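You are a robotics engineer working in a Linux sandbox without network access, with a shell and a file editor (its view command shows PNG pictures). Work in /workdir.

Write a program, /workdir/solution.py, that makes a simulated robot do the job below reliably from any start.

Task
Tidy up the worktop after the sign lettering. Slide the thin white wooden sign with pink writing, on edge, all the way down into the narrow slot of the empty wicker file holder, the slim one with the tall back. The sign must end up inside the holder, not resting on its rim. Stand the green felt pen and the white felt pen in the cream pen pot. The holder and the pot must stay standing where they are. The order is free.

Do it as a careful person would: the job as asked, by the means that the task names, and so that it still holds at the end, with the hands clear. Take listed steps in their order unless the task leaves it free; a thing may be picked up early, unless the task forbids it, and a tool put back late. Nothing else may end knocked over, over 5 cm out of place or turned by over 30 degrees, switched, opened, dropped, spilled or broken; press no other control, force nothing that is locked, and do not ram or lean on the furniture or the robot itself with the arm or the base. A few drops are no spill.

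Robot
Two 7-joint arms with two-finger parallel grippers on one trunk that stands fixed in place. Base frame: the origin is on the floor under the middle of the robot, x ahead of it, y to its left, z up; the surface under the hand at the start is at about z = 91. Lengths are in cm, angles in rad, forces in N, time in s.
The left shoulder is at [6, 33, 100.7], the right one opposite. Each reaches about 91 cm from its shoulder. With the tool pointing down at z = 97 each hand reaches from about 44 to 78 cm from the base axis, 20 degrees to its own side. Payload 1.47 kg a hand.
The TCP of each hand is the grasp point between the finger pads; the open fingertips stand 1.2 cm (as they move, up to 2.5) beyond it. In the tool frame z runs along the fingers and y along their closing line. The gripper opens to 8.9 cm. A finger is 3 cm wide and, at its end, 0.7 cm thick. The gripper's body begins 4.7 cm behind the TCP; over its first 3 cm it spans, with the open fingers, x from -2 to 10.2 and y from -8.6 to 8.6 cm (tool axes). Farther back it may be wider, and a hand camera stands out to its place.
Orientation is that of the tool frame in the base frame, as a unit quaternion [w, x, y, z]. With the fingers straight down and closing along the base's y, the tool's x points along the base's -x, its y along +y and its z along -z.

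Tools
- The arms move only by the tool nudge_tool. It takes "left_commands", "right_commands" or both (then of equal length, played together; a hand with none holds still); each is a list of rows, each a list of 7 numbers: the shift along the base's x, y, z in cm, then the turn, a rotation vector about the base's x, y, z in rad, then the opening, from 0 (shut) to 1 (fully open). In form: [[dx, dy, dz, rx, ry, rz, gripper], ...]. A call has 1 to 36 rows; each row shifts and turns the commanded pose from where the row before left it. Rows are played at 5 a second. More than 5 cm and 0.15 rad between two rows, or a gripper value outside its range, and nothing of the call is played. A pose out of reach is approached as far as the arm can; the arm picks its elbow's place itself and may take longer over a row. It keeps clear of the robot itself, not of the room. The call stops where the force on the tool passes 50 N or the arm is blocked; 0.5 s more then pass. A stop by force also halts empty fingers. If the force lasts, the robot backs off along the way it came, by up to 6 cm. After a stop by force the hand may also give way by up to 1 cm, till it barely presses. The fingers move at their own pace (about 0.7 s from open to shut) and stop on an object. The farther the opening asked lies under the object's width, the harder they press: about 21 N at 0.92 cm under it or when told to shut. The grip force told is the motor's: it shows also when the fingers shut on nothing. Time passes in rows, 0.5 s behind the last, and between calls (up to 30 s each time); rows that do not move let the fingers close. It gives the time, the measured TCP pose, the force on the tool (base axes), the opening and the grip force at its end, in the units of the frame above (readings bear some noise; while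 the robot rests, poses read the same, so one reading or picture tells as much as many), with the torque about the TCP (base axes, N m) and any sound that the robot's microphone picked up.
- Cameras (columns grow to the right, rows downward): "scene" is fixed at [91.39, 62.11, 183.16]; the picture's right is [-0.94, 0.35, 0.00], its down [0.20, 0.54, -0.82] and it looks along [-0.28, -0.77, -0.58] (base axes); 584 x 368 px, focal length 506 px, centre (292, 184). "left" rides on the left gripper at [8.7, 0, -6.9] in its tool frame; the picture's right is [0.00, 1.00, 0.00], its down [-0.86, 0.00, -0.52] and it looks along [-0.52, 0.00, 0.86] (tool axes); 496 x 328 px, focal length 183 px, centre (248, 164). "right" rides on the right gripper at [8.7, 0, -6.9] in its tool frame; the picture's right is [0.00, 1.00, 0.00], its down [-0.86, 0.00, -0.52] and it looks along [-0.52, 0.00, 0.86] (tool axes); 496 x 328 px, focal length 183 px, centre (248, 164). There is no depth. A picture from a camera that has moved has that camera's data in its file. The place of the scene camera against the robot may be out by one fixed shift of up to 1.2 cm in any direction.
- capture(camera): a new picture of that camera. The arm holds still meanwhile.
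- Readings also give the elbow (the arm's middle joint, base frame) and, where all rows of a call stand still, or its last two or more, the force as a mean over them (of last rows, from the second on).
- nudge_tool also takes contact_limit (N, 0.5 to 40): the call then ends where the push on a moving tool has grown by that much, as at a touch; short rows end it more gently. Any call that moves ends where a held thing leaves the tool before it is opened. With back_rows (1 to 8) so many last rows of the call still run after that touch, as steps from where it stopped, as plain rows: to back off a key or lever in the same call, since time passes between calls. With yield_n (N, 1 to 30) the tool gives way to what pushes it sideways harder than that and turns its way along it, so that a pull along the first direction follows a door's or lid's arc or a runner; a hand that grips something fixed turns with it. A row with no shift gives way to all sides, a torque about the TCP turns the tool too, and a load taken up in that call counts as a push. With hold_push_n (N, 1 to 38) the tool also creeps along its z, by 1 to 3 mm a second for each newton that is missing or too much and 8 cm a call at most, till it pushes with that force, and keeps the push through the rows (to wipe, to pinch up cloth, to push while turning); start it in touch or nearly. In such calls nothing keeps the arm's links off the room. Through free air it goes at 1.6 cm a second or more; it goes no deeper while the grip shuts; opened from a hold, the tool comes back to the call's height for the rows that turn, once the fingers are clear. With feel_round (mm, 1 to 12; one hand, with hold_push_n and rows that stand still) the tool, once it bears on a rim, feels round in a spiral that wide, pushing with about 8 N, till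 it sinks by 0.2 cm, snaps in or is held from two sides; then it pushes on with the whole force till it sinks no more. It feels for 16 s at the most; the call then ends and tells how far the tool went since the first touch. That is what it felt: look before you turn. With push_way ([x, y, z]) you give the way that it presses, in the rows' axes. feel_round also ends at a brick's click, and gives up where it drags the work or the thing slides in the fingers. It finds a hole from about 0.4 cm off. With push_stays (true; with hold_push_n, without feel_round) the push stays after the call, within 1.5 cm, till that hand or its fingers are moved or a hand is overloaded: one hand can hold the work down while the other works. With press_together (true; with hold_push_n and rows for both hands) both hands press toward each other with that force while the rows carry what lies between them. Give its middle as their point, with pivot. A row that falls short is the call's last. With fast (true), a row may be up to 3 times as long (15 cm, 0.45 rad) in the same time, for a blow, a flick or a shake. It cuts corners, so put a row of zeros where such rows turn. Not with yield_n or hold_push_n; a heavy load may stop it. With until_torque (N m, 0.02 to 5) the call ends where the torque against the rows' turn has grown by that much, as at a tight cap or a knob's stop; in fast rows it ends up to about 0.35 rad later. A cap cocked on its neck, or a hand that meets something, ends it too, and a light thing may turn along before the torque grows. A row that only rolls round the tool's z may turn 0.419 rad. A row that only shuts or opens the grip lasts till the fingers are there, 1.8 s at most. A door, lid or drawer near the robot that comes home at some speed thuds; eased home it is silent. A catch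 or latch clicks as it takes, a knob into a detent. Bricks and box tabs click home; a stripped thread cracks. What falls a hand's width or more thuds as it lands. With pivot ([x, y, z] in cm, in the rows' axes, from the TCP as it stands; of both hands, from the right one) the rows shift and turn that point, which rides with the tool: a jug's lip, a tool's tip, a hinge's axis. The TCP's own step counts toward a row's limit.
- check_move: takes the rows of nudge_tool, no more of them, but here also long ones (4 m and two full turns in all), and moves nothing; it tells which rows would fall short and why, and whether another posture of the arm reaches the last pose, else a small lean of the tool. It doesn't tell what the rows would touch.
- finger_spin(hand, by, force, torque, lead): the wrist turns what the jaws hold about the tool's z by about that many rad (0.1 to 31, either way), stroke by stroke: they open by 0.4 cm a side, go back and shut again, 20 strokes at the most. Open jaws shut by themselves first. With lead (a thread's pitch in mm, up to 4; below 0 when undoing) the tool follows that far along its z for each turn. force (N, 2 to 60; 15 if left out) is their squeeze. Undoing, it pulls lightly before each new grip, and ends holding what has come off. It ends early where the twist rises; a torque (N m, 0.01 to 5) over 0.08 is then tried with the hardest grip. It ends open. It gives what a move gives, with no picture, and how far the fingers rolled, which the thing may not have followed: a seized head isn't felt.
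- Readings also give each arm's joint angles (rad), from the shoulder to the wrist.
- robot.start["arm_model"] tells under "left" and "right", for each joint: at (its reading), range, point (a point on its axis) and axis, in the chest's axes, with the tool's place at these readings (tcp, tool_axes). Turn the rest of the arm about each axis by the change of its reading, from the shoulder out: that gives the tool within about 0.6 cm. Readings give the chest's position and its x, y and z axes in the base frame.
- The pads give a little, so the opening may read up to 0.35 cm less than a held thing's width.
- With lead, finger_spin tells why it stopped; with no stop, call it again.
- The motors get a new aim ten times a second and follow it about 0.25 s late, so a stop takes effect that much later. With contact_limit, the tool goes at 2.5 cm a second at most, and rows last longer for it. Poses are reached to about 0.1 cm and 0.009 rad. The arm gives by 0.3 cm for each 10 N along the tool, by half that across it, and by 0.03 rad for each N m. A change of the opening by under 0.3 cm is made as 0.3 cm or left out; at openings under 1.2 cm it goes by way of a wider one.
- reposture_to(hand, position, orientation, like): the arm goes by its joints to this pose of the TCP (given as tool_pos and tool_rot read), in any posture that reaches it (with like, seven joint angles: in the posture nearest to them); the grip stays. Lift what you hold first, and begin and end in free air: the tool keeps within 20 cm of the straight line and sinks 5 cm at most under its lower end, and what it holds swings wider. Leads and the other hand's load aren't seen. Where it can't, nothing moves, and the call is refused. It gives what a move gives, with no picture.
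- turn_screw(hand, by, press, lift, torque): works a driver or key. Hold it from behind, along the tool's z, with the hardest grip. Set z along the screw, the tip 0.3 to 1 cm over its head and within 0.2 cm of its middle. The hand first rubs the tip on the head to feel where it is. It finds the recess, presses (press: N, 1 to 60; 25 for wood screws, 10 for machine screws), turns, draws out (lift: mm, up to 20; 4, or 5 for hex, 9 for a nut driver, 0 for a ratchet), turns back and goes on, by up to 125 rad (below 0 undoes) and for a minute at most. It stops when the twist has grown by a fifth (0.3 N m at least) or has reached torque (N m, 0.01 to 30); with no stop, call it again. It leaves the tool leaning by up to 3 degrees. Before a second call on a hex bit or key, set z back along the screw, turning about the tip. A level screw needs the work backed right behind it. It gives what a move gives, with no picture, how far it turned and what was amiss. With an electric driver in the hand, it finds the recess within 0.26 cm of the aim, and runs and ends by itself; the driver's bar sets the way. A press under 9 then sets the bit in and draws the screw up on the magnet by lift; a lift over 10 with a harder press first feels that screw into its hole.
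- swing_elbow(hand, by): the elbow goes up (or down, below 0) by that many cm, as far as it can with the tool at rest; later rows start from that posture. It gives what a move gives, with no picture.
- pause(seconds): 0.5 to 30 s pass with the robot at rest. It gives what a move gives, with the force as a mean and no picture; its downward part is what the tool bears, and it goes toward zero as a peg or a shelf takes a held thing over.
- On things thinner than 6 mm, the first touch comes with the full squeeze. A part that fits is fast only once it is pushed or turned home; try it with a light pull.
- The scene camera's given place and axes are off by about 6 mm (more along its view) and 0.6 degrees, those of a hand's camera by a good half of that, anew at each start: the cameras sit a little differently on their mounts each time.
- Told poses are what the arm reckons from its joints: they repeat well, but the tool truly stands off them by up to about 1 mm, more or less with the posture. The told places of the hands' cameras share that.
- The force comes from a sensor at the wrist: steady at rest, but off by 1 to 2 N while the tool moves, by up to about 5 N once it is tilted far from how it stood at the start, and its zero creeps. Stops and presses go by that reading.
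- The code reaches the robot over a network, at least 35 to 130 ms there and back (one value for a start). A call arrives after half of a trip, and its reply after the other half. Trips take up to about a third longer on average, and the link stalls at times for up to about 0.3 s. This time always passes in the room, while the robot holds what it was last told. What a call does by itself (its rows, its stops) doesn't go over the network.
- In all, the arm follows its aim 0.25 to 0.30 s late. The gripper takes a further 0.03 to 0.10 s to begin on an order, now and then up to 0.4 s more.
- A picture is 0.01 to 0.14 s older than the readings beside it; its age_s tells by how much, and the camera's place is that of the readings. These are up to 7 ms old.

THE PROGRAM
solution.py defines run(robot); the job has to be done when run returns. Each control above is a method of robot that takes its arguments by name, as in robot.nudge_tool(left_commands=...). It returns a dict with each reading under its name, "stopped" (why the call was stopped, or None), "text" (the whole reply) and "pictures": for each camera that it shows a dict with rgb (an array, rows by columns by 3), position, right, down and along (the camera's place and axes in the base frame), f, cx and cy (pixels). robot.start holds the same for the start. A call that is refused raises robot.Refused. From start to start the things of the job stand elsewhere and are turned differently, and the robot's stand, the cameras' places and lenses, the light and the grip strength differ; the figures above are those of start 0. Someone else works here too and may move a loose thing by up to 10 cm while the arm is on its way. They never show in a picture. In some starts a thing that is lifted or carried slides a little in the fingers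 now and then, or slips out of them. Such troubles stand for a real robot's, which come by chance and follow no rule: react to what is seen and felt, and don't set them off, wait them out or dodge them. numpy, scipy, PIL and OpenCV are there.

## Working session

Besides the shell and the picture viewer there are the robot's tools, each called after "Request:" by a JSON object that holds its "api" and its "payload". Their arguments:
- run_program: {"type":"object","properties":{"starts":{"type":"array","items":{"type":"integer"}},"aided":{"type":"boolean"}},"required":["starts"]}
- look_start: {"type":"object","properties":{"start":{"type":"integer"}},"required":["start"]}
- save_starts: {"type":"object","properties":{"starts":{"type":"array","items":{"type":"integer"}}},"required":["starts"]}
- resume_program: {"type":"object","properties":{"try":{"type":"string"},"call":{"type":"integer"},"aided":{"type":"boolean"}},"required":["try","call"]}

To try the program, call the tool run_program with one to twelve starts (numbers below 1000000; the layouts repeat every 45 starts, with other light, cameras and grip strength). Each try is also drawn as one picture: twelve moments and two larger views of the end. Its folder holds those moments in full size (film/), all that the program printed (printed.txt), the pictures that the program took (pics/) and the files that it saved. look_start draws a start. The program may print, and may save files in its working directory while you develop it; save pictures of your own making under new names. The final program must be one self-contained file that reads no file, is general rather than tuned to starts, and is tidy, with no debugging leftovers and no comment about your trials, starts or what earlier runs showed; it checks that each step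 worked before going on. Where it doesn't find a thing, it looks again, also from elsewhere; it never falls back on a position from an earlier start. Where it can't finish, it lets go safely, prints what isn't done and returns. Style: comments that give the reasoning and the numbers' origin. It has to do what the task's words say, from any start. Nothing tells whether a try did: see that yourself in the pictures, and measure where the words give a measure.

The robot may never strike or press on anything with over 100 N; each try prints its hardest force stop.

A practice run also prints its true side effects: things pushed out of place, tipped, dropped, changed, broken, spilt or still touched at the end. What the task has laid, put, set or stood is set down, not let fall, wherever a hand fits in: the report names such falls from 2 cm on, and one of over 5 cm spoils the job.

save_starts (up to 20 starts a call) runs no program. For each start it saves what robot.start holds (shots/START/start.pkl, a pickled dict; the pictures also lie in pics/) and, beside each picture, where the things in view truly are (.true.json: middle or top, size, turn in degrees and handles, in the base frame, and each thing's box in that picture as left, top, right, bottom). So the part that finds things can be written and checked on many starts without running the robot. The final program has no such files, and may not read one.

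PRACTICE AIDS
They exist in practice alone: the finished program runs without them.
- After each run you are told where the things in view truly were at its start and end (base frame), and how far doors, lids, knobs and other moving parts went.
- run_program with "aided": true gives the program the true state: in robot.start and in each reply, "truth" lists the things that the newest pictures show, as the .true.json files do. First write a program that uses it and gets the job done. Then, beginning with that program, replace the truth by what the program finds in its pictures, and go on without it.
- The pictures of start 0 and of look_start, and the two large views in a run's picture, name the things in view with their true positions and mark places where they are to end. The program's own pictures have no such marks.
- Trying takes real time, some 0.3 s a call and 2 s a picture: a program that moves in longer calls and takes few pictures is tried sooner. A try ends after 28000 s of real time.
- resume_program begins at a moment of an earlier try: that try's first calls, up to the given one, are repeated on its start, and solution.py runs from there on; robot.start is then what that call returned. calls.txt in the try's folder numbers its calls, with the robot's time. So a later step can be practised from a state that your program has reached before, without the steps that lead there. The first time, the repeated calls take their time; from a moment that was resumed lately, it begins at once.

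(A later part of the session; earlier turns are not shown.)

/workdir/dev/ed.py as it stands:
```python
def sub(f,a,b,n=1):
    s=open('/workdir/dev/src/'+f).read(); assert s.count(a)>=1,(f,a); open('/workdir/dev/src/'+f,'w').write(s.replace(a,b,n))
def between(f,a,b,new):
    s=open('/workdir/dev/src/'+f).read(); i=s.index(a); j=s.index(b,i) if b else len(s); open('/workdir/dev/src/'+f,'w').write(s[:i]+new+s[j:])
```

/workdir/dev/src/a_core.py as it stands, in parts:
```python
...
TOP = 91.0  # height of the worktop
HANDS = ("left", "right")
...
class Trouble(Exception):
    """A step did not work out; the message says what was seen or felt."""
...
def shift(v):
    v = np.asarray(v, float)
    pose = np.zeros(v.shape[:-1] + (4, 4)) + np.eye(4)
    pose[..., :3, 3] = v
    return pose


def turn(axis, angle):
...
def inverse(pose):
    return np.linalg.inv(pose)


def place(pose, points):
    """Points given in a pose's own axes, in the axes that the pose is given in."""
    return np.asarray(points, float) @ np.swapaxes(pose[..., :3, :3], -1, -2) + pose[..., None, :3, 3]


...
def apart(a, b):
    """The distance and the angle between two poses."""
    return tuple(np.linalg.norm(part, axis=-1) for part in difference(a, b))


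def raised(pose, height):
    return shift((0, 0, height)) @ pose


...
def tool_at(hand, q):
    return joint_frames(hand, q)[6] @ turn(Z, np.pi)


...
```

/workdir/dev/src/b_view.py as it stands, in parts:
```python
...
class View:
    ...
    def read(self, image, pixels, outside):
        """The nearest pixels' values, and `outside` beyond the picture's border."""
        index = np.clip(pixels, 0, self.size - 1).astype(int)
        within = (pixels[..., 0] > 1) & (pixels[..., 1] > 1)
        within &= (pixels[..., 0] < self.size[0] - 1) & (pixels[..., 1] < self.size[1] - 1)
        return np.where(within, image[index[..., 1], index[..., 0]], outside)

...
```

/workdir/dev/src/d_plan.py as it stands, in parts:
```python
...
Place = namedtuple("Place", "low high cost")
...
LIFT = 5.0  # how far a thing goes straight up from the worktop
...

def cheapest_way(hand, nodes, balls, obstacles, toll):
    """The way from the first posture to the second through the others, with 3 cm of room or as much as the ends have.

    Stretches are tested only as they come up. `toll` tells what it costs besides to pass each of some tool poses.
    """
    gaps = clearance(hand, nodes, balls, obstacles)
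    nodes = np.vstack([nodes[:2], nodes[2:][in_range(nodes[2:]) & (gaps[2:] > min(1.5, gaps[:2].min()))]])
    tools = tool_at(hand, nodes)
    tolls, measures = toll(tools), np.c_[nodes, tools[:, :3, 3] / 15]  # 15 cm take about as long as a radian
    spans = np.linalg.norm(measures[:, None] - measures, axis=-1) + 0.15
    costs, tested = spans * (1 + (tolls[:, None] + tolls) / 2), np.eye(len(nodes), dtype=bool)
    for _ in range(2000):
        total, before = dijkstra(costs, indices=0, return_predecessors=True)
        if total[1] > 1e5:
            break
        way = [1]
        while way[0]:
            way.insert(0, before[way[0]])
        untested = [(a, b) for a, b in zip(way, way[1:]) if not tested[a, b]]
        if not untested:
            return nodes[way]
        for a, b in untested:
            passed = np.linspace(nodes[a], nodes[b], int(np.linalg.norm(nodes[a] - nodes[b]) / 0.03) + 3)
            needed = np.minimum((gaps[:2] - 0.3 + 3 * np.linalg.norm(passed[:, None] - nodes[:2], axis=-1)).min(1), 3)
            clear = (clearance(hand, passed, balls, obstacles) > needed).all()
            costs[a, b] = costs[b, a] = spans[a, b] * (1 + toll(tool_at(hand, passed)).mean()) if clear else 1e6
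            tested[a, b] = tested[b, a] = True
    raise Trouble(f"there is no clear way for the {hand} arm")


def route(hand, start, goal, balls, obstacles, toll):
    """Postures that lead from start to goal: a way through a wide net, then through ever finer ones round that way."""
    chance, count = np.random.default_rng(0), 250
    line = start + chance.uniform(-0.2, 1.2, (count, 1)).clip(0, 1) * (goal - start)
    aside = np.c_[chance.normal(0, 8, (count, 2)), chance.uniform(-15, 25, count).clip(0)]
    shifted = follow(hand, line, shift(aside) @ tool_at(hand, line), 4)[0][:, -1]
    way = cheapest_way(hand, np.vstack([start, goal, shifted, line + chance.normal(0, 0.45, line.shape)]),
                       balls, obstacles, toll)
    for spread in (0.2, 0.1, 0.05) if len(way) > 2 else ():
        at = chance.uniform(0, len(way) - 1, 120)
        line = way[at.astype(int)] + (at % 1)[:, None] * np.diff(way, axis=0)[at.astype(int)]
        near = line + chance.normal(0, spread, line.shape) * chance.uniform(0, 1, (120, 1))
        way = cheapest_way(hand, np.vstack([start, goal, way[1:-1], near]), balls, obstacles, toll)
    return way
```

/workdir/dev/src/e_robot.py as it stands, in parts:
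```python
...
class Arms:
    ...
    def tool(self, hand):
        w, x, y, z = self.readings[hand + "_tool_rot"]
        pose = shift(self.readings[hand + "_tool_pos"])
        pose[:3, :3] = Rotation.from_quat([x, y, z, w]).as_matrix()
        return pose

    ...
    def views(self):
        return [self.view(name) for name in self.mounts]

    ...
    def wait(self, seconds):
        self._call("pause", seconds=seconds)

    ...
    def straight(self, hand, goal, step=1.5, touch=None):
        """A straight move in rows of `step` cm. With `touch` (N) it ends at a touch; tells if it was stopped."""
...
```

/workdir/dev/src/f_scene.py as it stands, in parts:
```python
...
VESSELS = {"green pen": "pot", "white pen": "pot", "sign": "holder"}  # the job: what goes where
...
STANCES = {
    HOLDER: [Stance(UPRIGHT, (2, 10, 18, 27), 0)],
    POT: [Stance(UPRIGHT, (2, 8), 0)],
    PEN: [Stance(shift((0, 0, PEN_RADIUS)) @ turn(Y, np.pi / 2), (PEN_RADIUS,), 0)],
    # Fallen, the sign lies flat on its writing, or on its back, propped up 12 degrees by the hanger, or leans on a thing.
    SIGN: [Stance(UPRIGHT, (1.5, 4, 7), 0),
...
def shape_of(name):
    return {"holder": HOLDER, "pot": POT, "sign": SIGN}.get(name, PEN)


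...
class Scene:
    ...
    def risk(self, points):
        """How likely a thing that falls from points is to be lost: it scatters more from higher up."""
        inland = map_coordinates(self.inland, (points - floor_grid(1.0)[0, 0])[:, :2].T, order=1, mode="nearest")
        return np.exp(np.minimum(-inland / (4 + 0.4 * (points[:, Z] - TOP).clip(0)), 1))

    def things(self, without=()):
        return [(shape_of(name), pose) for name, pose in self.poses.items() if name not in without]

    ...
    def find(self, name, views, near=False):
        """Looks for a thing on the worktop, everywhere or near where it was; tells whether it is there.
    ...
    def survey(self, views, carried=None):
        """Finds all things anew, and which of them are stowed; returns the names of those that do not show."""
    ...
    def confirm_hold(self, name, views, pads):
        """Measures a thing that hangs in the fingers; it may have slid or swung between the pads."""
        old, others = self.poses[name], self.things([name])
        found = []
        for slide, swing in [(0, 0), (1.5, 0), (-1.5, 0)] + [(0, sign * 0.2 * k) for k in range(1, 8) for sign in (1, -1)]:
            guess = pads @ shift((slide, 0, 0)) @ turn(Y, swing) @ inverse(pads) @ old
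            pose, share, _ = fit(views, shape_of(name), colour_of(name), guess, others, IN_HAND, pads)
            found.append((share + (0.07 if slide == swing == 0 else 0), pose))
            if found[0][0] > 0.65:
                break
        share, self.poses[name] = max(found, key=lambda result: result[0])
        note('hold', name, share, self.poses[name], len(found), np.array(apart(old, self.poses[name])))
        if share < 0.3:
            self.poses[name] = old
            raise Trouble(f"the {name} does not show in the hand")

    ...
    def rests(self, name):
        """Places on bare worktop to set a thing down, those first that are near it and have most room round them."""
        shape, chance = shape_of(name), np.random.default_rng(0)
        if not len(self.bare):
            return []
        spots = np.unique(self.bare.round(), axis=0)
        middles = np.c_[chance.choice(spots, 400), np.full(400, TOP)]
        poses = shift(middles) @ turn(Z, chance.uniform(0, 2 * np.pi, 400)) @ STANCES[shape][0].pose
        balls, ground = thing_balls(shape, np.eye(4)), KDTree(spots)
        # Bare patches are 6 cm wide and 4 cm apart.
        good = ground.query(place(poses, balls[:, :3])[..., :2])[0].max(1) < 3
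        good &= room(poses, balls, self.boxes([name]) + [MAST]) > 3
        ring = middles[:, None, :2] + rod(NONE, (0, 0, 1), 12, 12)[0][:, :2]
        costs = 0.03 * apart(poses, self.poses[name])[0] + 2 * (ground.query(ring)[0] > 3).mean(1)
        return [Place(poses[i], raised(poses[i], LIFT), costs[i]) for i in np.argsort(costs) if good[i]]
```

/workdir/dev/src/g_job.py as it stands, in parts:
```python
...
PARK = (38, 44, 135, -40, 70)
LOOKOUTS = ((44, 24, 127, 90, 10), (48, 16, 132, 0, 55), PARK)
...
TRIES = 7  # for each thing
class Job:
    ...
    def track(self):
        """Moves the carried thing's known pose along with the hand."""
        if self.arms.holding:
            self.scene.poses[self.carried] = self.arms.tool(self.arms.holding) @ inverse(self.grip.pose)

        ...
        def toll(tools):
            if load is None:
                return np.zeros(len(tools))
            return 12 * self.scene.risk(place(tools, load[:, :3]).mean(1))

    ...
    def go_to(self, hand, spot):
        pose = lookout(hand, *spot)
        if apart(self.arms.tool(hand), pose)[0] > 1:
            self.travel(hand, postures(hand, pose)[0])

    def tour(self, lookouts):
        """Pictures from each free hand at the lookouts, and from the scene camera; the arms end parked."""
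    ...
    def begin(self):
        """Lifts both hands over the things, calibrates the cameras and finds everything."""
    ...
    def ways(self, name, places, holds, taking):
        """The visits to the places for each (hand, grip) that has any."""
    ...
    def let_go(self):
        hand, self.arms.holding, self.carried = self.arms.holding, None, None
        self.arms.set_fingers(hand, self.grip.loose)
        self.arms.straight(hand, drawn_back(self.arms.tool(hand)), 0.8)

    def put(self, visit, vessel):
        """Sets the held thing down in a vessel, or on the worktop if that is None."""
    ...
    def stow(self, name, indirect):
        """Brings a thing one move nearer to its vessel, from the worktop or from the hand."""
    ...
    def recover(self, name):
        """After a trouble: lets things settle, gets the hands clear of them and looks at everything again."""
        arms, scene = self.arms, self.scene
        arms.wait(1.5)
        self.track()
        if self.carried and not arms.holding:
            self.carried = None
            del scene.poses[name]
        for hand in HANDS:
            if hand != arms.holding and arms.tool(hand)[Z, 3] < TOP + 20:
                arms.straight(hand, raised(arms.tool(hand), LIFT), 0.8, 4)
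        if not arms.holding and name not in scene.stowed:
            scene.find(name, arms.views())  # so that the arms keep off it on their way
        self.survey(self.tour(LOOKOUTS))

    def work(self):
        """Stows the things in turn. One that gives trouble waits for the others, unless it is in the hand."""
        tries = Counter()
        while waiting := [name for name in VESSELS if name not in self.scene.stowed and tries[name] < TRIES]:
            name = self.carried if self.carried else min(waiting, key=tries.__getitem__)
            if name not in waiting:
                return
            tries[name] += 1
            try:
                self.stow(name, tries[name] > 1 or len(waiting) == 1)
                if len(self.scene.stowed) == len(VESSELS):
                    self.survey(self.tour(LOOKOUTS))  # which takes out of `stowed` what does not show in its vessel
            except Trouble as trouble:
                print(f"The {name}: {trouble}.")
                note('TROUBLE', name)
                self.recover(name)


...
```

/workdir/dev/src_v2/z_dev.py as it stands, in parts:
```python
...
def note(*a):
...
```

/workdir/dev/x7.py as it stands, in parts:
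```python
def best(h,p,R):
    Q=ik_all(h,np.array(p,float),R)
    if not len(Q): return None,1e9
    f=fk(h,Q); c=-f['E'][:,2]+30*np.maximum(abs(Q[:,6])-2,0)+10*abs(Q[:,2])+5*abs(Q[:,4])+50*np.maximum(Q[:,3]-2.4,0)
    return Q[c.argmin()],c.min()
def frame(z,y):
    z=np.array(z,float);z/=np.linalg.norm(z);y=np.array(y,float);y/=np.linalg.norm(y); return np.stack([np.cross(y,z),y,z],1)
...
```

View /workdir/dev/m.png

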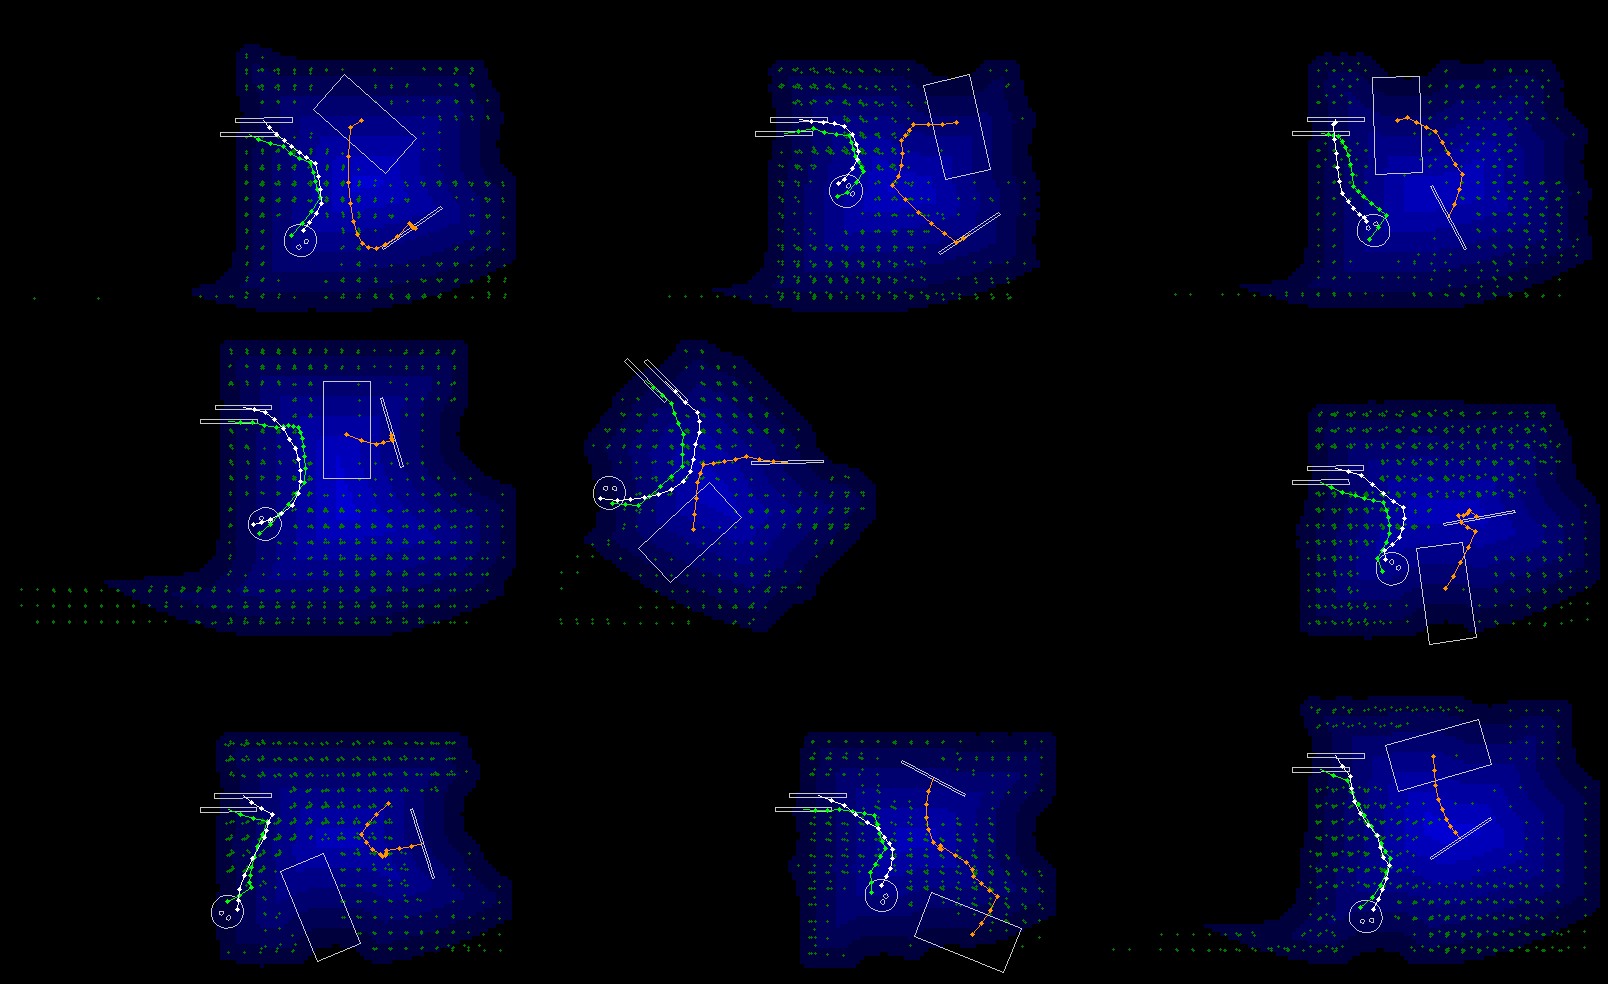

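```bash
cd /workdir; python - <<'E'
exec(open('/workdir/dev/ed.py').read())
sub('d_plan.py','def cheapest_way(hand, nodes, balls, obstacles, toll):','def cheapest_way(hand, nodes, balls, obstacles, toll, patience):')
sub('d_plan.py','''    Stretches are tested only as they come up. `toll`''','''    Stretches are tested only as they come up, for `patience` rounds; None if no way is clear by then.
    `toll`''')
sub('d_plan.py','for _ in range(2000):','for _ in range(patience):')
between('d_plan.py','''    raise Trouble(f"there is no clear way''','''def route''','''    return None


''')
between('d_plan.py','''    way = cheapest_way(hand, np.vstack([start, goal, shifted''',None,'''    nodes = np.vstack([start, goal, shifted, line + chance.normal(0, 0.45, line.shape)])
    way = cheapest_way(hand, nodes, balls, obstacles, toll, 2000)
    if way is None:
        raise Trouble(f"there is no clear way for the {hand} arm")
    for spread in (0.2, 0.1, 0.05) if toll(tool_at(hand, way)).any() else ():
        at = chance.uniform(0, len(way) - 1, 100)
        line = way[at.astype(int)] + (at % 1)[:, None] * np.diff(way, axis=0)[at.astype(int)]
        near = line + chance.normal(0, spread, line.shape) * chance.uniform(0, 1, (100, 1))
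        better = cheapest_way(hand, np.vstack([start, goal, way[1:-1], near]), balls, obstacles, toll, 120)
        way = way if better is None else better
    return way
''')
sub('d_plan.py','''    """Postures that lead from start to goal: a way through a wide net, then through ever finer ones round that way."""''','''    """Postures that lead from start to goal, out of a wide net; with a toll to pay, out of ever finer ones after it."""''')
between('f_scene.py','''        share, self.poses[name] = max(found, key=lambda result: result[0])
        note('hold\'''','''    def goals''','''        share, pose = max(found, key=lambda result: result[0])
        corners = shape_of(name).corners[0]
        slid = np.linalg.norm(place(pose, corners) - place(old, corners), axis=1).max()
        note('hold', name, share, pose, len(found), slid)
        if slid > 0.5 and share > 0.25:  # less is within the errors of measuring
            self.poses[name] = pose

''')
sub('f_scene.py','''            if found[0][0] > 0.65:''','''            if found[0][0] > 0.62:''')
sub('f_scene.py','''    def rests(self, name):
        """Places on bare worktop to set a thing down, those first that are near it and have most room round them."""
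        shape, chance''','''    def rests(self, name, stance):
        """Places on bare worktop to set a thing down in a stance; first those near it and far from the edge."""
        shape, chance''')
sub('f_scene.py','2 * np.pi, 400)) @ STANCES[shape][0].pose','2 * np.pi, 400)) @ stance')
between('f_scene.py','''        ring = middles''','''        return [Place(poses''','''        costs = 0.03 * apart(poses, self.poses[name])[0] + 6 * self.risk(middles + (0, 0, LIFT))
''')
sub('g_job.py','for rest in self.scene.rests(name) if','for rest in self.scene.rests(name, STANCES[shape_of(name)][0].pose) if')
sub('g_job.py','hand, name, grip.at(inverse(scene.poses[name]) @ arms.tool(hand))','hand, name, grip')
sub('g_job.py','raise Trouble("no grip serves to bring it there")','raise Stuck("no grip serves to bring it there")')
sub('g_job.py','raise Trouble("it was not found")','raise Stuck("it was not found")')
sub('f_scene.py','raise Trouble(f"the {vessel} was not found")','raise Stuck(f"the {vessel} was not found")')
sub('a_core.py','''# ---------------------------------------------------------------- frames''','''class Stuck(Trouble):
    """There is nothing to try as things stand."""


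# ---------------------------------------------------------------- frames''')
sub('g_job.py','TRIES = 7  # for each thing','TRIES = 9  # for each thing; being stuck counts as three')
between('g_job.py','''    def recover(self, name):''',None,'''    def set_aside(self):
        """Sets the held thing down on bare worktop: the way it rests if the arm can do that, else the way it hangs."""
        hand, name, shape = self.arms.holding, self.carried, shape_of(self.carried)
        hanging = shift(-self.scene.poses[name][:3, 3]) @ self.scene.poses[name]
        hanging = raised(hanging, -place(hanging, np.concatenate(shape.corners))[:, Z].min())
        for stance in (STANCES[shape][0].pose, hanging):
            for rest in self.scene.rests(name, stance):
                if ways := self.ways(name, [rest], [(hand, self.grip)], False):
                    return self.put(min(ways[hand, self.grip], key=lambda visit: visit.cost), None)
        raise Trouble("there is no place to set it down")

    def recover(self, afresh):
        """After a trouble: lets things settle, gets the hands clear of them and looks at everything again.

        To begin `afresh`, what is still held is set aside first.
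        """
        arms, scene, name = self.arms, self.scene, self.carried
        arms.wait(1.5)
        self.track()
        if arms.holding and afresh:
            self.set_aside()
        for hand in HANDS:
            if hand != arms.holding and arms.tool(hand)[Z, 3] < TOP + 20:
                arms.straight(hand, raised(arms.tool(hand), LIFT), 0.8, 4)
        if name and not arms.holding:
            self.carried = None
            del scene.poses[name]
            scene.find(name, arms.views())  # so that the arms keep off it on their way
        self.survey(self.tour(LOOKOUTS))

    def work(self):
        """Stows the things in turn. One that gives trouble waits for the others, unless it is in the hand."""
        tries, troubles = Counter(), 0  # the troubles in a row
        while waiting := [name for name in VESSELS if name not in self.scene.stowed and tries[name] < TRIES]:
            name = self.carried or min(waiting, key=tries.__getitem__)
            if name not in waiting:
                return
            try:
                if troubles:
                    self.recover(afresh=troubles % 3 == 0)
                    name = self.carried or name
                if name not in self.scene.stowed:
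                    self.stow(name, tries[name] > 0 or len(waiting) == 1)
                if len(self.scene.stowed) == len(VESSELS):
                    self.survey(self.tour(LOOKOUTS))  # which takes out of `stowed` what does not show in its vessel
                tries[name], troubles = tries[name] + 1, 0
            except Trouble as trouble:
                print(f"The {name}: {trouble}.")
                note('TROUBLE', name)
                weight = 3 if isinstance(trouble, Stuck) else 1
                tries[name], troubles = tries[name] + weight, troubles + weight

    def finish(self):
        """Leaves the hands empty and clear of the things."""
        arms = self.arms
        for _ in range(3):
            try:
                if arms.holding:
                    self.set_aside()
                for hand in HANDS:
                    self.go_to(hand, PARK)
                return
            except Trouble as trouble:
                print(f"In finishing: {trouble}.")
        if arms.holding:
            arms.straight(arms.holding, raised(arms.tool(arms.holding), -40), 0.5, 2.5)
            self.let_go()


def run(robot):
    job = Job(robot)
    try:
        job.begin()
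        job.work()
    except Trouble as trouble:
        print(f"Stopped: {trouble}.")
    job.finish()
    for name, vessel in VESSELS.items():
        if name not in job.scene.stowed:
            print(f"Not done: the {name} is not in the {vessel}.")
    note('RESULT', job.scene.stowed)
''')
E
sh dev/mk.sh
```

```text
(no output)
```

Request:
{"api": "run_program", "payload": {"starts": [6,2,1,3,34,40], "aided": true}}

```text
start 6: the program ran to its end; ended at 427 s after 346 calls; force stops 0; side effects: none; picture: runs/022_start6/film.png
truly, at the start (base frame, cm): felt pen middle [55.5, -16.0, 91.5], turned 0.0 degrees; band pot top [82.0, -3.0, 91.4], turned 77.0 degrees; felt pen middle [52.0, -12.1, 91.5], turned 0.0 degrees; wooden plaque middle [77.6, 24.0, 98.7], turned 125.0 degrees; leaflet basket middle [53.0, 13.2, 105.8], turned -42.0 degrees
truly, at the end (base frame, cm): felt pen middle [80.7, -5.3, 98.5], turned 113.0 degrees; band pot top [82.0, -3.0, 91.4], turned 77.0 degrees; felt pen middle [79.4, -2.2, 98.5], turned 101.0 degrees; wooden plaque middle [82.5, 24.6, 93.0], turned 144.0 degrees
truly, parts that move: peninsula cupboard door turns from 0 (shut) to 88 (open) degrees: 0 at the start, 0 to 0 on the way, 0 at the end
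0.66  0.  ] z[0. 0. 1.]> [0.94 0.87 0.45]
[346|427] find pot 0.96 <[82.14 -2.91 91.  ] x[ 1.   -0.01  0.  ] z[0. 0. 1.]> [0.96 0.89 0.33]
[346|427] find sign 0.97 <[78.21 18.5  91.3 ] x[-0.81  0.58  0.  ] z[0.58 0.81 0.  ]> [0.97 0.9  0.57]  ERR [ 0.15  0.14 -0.03] true yaw 144.0 tilt 90
[346|427] inpot red pen 1 0.56 [ 83.94  -3.11 105.6 ]  TRUE ['[80.7, -5.3, 98.5] y113.0 t8', '[79.4, -2.2, 98.5] y101.0 t7']
[346|427] inpot red pen 2 0.51 [ 82.14  -1.51 105.6 ]  TRUE ['[80.7, -5.3, 98.5] y113.0 t8', '[79.4, -2.2, 98.5] y101.0 t7']
[346|427] inpot green pen 0.73 [ 80.14  -6.11 105.6 ]  TRUE ['[80.7, -5.3, 98.5] y113.0 t8', '[79.4, -2.2, 98.5] y101.0 t7']
[346|427] inpot white pen 0.71 [ 78.34  -1.91 105.6 ]  TRUE ['[80.7, -5.3, 98.5] y113.0 t8', '[79.4, -2.2, 98.5] y101.0 t7']
The sign: no grip serves to bring it there.
[346|427] TROUBLE sign  TRUE ['[82.5, 24.6, 93.0] y144.0 t90']
Not done: the sign is not in the holder.
[346|427] RESULT {'green pen', 'white pen'}
cpu 78 pics 105                                                                                                                                                                                                                                                                                                                                                                                                                                                                                                                                                                                                                                                                                                                                                                                                                                                                                                                                                                                                                                                                                                                                                                                                                                                                                                                                                                                                                                                            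                                                                                                  .

start 2: the program ran to its end; ended at 630 s after 503 calls; force stops 0; side effects: none; picture: runs/022_start2/film.png
truly, at the start (base frame, cm): felt pen middle [55.5, -16.0, 91.5], turned 0.0 degrees; band pot top [69.8, -0.3, 91.4], turned 153.0 degrees; felt pen middle [52.0, -12.1, 91.5], turned 0.0 degrees; wooden plaque middle [79.1, 29.5, 98.7], turned 123.0 degrees; leaflet basket top [53.9, 27.4, 91.6], turned -77.0 degrees; leaflet basket middle [53.9, 27.4, 105.8], turned -77.0 degrees; felt pen middle [68.4, 0.4, 98.5], turned -117.0 degrees; felt pen middle [70.5, 1.1, 98.5], turned -117.0 degrees; pen pot middle [69.8, -0.3, 96.0], turned 153.0 degrees
truly, at the end (base frame, cm): felt pen middle [71.2, -3.1, 98.5], turned 113.0 degrees; band pot top [70.0, -0.5, 91.4], turned 150.0 degrees; felt pen middle [52.0, -12.1, 91.5], turned 0.0 degrees; wooden plaque middle [52.8, 28.4, 99.3], turned 26.0 degrees; leaflet basket top [53.9, 27.4, 91.6], turned -77.0 degrees; leaflet basket middle [53.9, 27.4, 105.8], turned -77.0 degrees
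truly, parts that move: peninsula cupboard door turns from 0 (shut) to 88 (open) degrees: 0 at the start, 0 to 0 on the way, 0 at the end
4.06 105.6 ]  TRUE ['[71.2, -3.1, 98.5] y113.0 t7', '[52.0, -12.1, 91.5] y0.0 t89']
[488|606] find white pen 0.99 <[ 51.95 -12.4   91.55] x[ 0. -0. -1.] z[-0.  1. -0.]> [0.99 0.93 0.93]  ERR [-0.05 -0.3   0.05] true yaw 0.0 tilt 89
[488|606] plan 1.54 right 1.00 [ 0.97  0.   -0.25] [ 0.51  0.34  0.16  1.49 -0.25  1.47 -0.87] [ 0.46  0.13  0.16  2.04  0.46 -0.49 -0.45]
[494|618] find white pen 0.83 <[ 52.04 -12.75  91.55] x[ 0. -0. -1.] z[-0.01  1.   -0.  ]> [0.83 0.76 0.76]  ERR [ 0.04 -0.65  0.05] true yaw 0.0 tilt 89
[499|623] find white pen 0.31 <[ 51.7  -12.99  91.55] x[ 0. -0. -1.] z[-0.02  1.   -0.  ]> [0.31 0.22 0.21]  ERR [-0.3  -0.89  0.05] true yaw 0.0 tilt 89
The white pen: the white pen does not show where it was.
[501|626] TROUBLE white pen  TRUE ['[71.2, -3.1, 98.5] y113.0 t7', '[52.0, -12.1, 91.5] y0.0 t89', '[68.6, 0.3, 98.5] y-120.0 t0', '[70.8, 0.9, 98.5] y-120.0 t0']
Not done: the white pen is not in the pot.
[503|630] RESULT {'sign', 'green pen'}
cpu 91 pics 150                                                                                                                                                                                                                                                                                                                                                                                                                                                                                                                                                                                                                                                                                                                                                                                                                                                                                                                                                                                                                                                                                                                                                                                                                                                                                                                  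                                                                                                                                                                                                                                            .

start 1: the program ran to its end; ended at 250 s after 212 calls; force stops 0; side effects: none; picture: runs/022_start1/film.png
truly, at the start (base frame, cm): felt pen middle [60.5, -21.0, 91.5], turned 0.0 degrees; band pot top [76.7, -9.4, 91.4], turned -169.0 degrees; felt pen middle [57.0, -17.1, 91.5], turned 0.0 degrees; wooden plaque middle [51.7, 30.7, 98.7], turned 54.0 degrees; leaflet basket top [80.1, 8.6, 91.6], turned -5.0 degrees; felt pen middle [75.1, -9.7, 98.5], turned -79.0 degrees; felt pen middle [76.4, -7.8, 98.5], turned -79.0 degrees; pen pot middle [76.7, -9.4, 96.0], turned -169.0 degrees
truly, at the end (base frame, cm): felt pen middle [79.0, -10.9, 98.5], turned 157.0 degrees; band pot top [76.7, -9.4, 91.4], turned -169.0 degrees; felt pen middle [76.4, -12.3, 98.5], turned -7.0 degrees; wooden plaque middle [78.3, 7.8, 99.3], turned 100.0 degrees
truly, parts that move: peninsula cupboard door turns from 0 (shut) to 88 (open) degrees: 0 at the start, 0 to 0 on the way, 0 at the end
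-0.03] true yaw 100.0 tilt 1
[182|214] find holder 0.80 <[80.05  8.84 91.  ] x[ 1.   -0.07  0.  ] z[0. 0. 1.]> [0.8  0.73 0.37]  ERR [-0.05  0.24  0.  ] true yaw -5.0 tilt 0
[212|250] find holder 0.93 <[80.19  8.71 91.  ] x[ 1.   -0.08  0.  ] z[0. 0. 1.]> [0.93 0.86 0.86]
[212|250] find pot 0.94 <[76.79 -9.37 91.  ] x[ 1.   -0.01  0.  ] z[0. 0. 1.]> [0.94 0.87 0.35]
[212|250] inholder 0.64 [[ 79.89   8.73 100.1 ]]
[212|250] inpot red pen 1 0.67 [ 76.59  -7.77 105.6 ]  TRUE ['[79.0, -10.9, 98.5] y157.0 t8', '[76.4, -12.3, 98.5] y-7.0 t174']
[212|250] inpot red pen 2 0.58 [ 75.19  -9.57 105.6 ]  TRUE ['[79.0, -10.9, 98.5] y157.0 t8', '[76.4, -12.3, 98.5] y-7.0 t174']
[212|250] inpot green pen 0.64 [ 79.79 -11.57 105.6 ]  TRUE ['[79.0, -10.9, 98.5] y157.0 t8', '[76.4, -12.3, 98.5] y-7.0 t174']
[212|250] inpot white pen 0.58 [ 75.39 -12.97 105.6 ]  TRUE ['[79.0, -10.9, 98.5] y157.0 t8', '[76.4, -12.3, 98.5] y-7.0 t174']
[212|250] RESULT {'white pen', 'sign', 'green pen'}
cpu 27 pics 62                                                                                                                                                                                                                                                                                                                                                                                                                                                                                                                                                                                                                                                                                                                                                                                                                                                                                                                                                                                                                                                                                                                                                                                                                                                                                                                                                                                                                                                            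                                                                                                  .

start 3: the program ran to its end; ended at 295 s after 245 calls; force stops 0; side effects: none; picture: runs/022_start3/film.png
truly, at the start (base frame, cm): felt pen middle [60.5, -16.0, 91.5], turned 0.0 degrees; band pot top [78.8, -14.0, 91.4], turned -38.0 degrees; felt pen middle [57.0, -12.1, 91.5], turned 0.0 degrees; wooden plaque middle [66.3, 11.8, 98.7], turned 166.0 degrees; leaflet basket middle [48.5, 13.6, 105.8], turned -2.0 degrees
truly, at the end (base frame, cm): felt pen middle [78.6, -15.2, 97.7], turned 90.0 degrees; band pot top [78.8, -14.0, 91.4], turned -38.0 degrees; felt pen middle [70.5, 11.4, 91.5], turned -105.0 degrees; wooden plaque middle [45.2, 12.1, 98.9], turned 102.0 degrees
truly, parts that move: peninsula cupboard door turns from 0 (shut) to 88 (open) degrees: 0 at the start, 0 to 0 on the way, 0 at the end
8.54 13.42 91.  ] x[ 1.   -0.04  0.  ] z[0. 0. 1.]> [0.82 0.75 0.74]
[245|294] find pot 0.81 <[ 78.85 -14.18  91.  ] x[1.   0.04 0.  ] z[0. 0. 1.]> [0.81 0.75 0.23]
[245|294] inholder 0.72 [[46.74 13.48 99.5 ]]
[245|294] inpot red pen 1 0.51 [ 82.85 -15.58 105.6 ]  TRUE ['[78.6, -15.2, 97.7] y90.0 t31', '[70.5, 11.4, 91.5] y-105.0 t89']
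[245|294] inpot red pen 2 0.44 [ 79.25  -9.58 105.6 ]  TRUE ['[78.6, -15.2, 97.7] y90.0 t31', '[70.5, 11.4, 91.5] y-105.0 t89']
[245|294] inpot green pen 0.44 [ 80.25 -18.58 105.6 ]  TRUE ['[78.6, -15.2, 97.7] y90.0 t31', '[70.5, 11.4, 91.5] y-105.0 t89']
[245|294] find white pen 1.03 <[70.49 11.07 91.55] x[ 0. -0. -1.] z[ 0.97 -0.26  0.  ]> [1.03 0.96 0.96]  ERR [-0.01 -0.33  0.05] true yaw -105.0 tilt 89
The white pen: no grip serves to bring it there.
[245|294] TROUBLE white pen  TRUE ['[78.6, -15.2, 97.7] y90.0 t31', '[70.5, 11.4, 91.5] y-105.0 t89']
Not done: the white pen is not in the pot.
[245|294] RESULT {'green pen', 'sign'}
cpu 42 pics 73                                                                                                                                                                                                                                                                                                                                                                                                                                                                                                                                                                                                                                                                                                                                                                                                                                                                                                                                                                                                                                                                                                                                                                                                                                                                                                                                                                                                                                                                                                                                                              .

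start 34: the program ran to its end; ended at 382 s after 307 calls; force stops 0; side effects: none; picture: runs/022_start34/film.png
truly, at the start (base frame, cm): felt pen middle [45.6, -11.7, 91.5], turned -45.0 degrees; band pot top [75.6, -33.6, 91.4], turned 79.0 degrees; felt pen middle [45.9, -6.4, 91.5], turned -45.0 degrees; wooden plaque middle [80.4, 28.6, 98.7], turned -93.0 degrees; leaflet basket top [86.2, -7.0, 91.6], turned -51.0 degrees
truly, at the end (base frame, cm): felt pen middle [72.9, -33.3, 98.5], turned -81.0 degrees; band pot top [75.6, -33.6, 91.4], turned 79.0 degrees; felt pen middle [74.7, -36.1, 98.4], turned -34.0 degrees; wooden plaque middle [84.7, -6.0, 99.3], turned 54.0 degrees; leaflet basket top [86.2, -7.0, 91.6], turned -51.0 degrees
truly, parts that move: peninsula cupboard door turns from 0 (shut) to 88 (open) degrees: 0 at the start, 0 to 0 on the way, 0 at the end
aw 53.0 tilt 1
[276|342] find holder 0.70 <[86.22 -6.82 91.  ] x[ 0.63 -0.78  0.  ] z[0. 0. 1.]> [0.7  0.57 0.51]  ERR [0.02 0.18 0.  ] true yaw -51.0 tilt 0
[307|381] find holder 0.90 <[85.95 -7.01 91.  ] x[ 0.63 -0.78  0.  ] z[0. 0. 1.]> [0.9  0.84 0.84]
[307|381] find pot 0.91 <[ 75.56 -33.38  91.  ] x[ 1.   -0.01  0.  ] z[0. 0. 1.]> [0.91 0.84 0.35]
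[307|381] inholder 0.61 [[ 85.95  -7.01 100.1 ]]
[307|381] inpot red pen 1 0.76 [ 77.16 -33.78 105.6 ]  TRUE ['[72.9, -33.3, 98.5] y-81.0 t173', '[74.7, -36.1, 98.4] y-34.0 t170']
[307|381] inpot red pen 2 0.66 [ 75.76 -31.58 105.6 ]  TRUE ['[72.9, -33.3, 98.5] y-81.0 t173', '[74.7, -36.1, 98.4] y-34.0 t170']
[307|381] inpot green pen 0.73 [ 71.96 -33.18 105.6 ]  TRUE ['[72.9, -33.3, 98.5] y-81.0 t173', '[74.7, -36.1, 98.4] y-34.0 t170']
[307|381] inpot white pen 0.83 [ 74.36 -37.38 105.6 ]  TRUE ['[72.9, -33.3, 98.5] y-81.0 t173', '[74.7, -36.1, 98.4] y-34.0 t170']
[307|381] RESULT {'green pen', 'sign', 'white pen'}
cpu 77 pics 100                                                                                                                                                                                                                                                                                                                                                                                                                                                                                                                                                                                                                                                                                                                                                                                                                                                                                                                                                                                                                                                                                                                                                                                                                                                                                                                                                                                                                                                                                                                                                              .

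start 40: the program ran to its end; ended at 534 s after 406 calls; force stops 0; side effects: none; picture: runs/022_start40/film.png
truly, at the start (base frame, cm): felt pen middle [60.5, -21.0, 91.5], turned 0.0 degrees; band pot top [85.9, -21.0, 91.4], turned 7.0 degrees; felt pen middle [57.0, -17.1, 91.5], turned 0.0 degrees; wooden plaque middle [69.5, 26.2, 98.7], turned -162.0 degrees
truly, at the end (base frame, cm): felt pen middle [83.2, -20.8, 98.5], turned 101.0 degrees; band pot top [85.9, -21.0, 91.4], turned 7.0 degrees; felt pen middle [84.8, -18.4, 98.5], turned -1.0 degrees; wooden plaque middle [84.7, 4.0, 99.3], turned 29.0 degrees
truly, parts that move: peninsula cupboard door turns from 0 (shut) to 88 (open) degrees: 0 at the start, 0 to 0 on the way, 0 at the end
-0.14 -0.1 ] true yaw 29.0 tilt 0
[376|497] find holder 0.94 <[84.86  2.12 91.  ] x[-0.38  0.93  0.  ] z[0. 0. 1.]> [0.94 0.87 0.48]  ERR [-0.04 -0.08  0.  ] true yaw 112.0 tilt 0
[406|533] find holder 1.00 <[84.9   2.06 91.  ] x[-0.38  0.92  0.  ] z[0. 0. 1.]> [1.   0.93 0.92]
[406|533] find pot 0.84 <[ 85.92 -21.13  91.  ] x[1.   0.01 0.  ] z[0. 0. 1.]> [0.84 0.76 0.35]
[406|533] inholder 0.58 [[ 84.78   2.34 100.1 ]]
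[406|533] inpot red pen 1 0.54 [ 86.32 -22.73 105.6 ]  TRUE ['[83.2, -20.8, 98.5] y101.0 t8', '[84.8, -18.4, 98.5] y-1.0 t9']
[406|533] inpot red pen 2 0.54 [ 87.72 -20.93 105.6 ]  TRUE ['[83.2, -20.8, 98.5] y101.0 t8', '[84.8, -18.4, 98.5] y-1.0 t9']
[406|533] inpot green pen 0.65 [ 82.12 -20.93 105.6 ]  TRUE ['[83.2, -20.8, 98.5] y101.0 t8', '[84.8, -18.4, 98.5] y-1.0 t9']
[406|533] inpot white pen 0.77 [ 84.32 -17.53 105.6 ]  TRUE ['[83.2, -20.8, 98.5] y101.0 t8', '[84.8, -18.4, 98.5] y-1.0 t9']
[406|533] RESULT {'green pen', 'white pen', 'sign'}
cpu 108 pics 135                                                                                                                                                                                                                                                                                                                                                                                                                                                                                                                                                                                                                                                                                                                                                                                                                                                                                                                                                                                                                                                                                                                                                                                                                                                                                                                                                                                                                                                                                                                                                              .
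```

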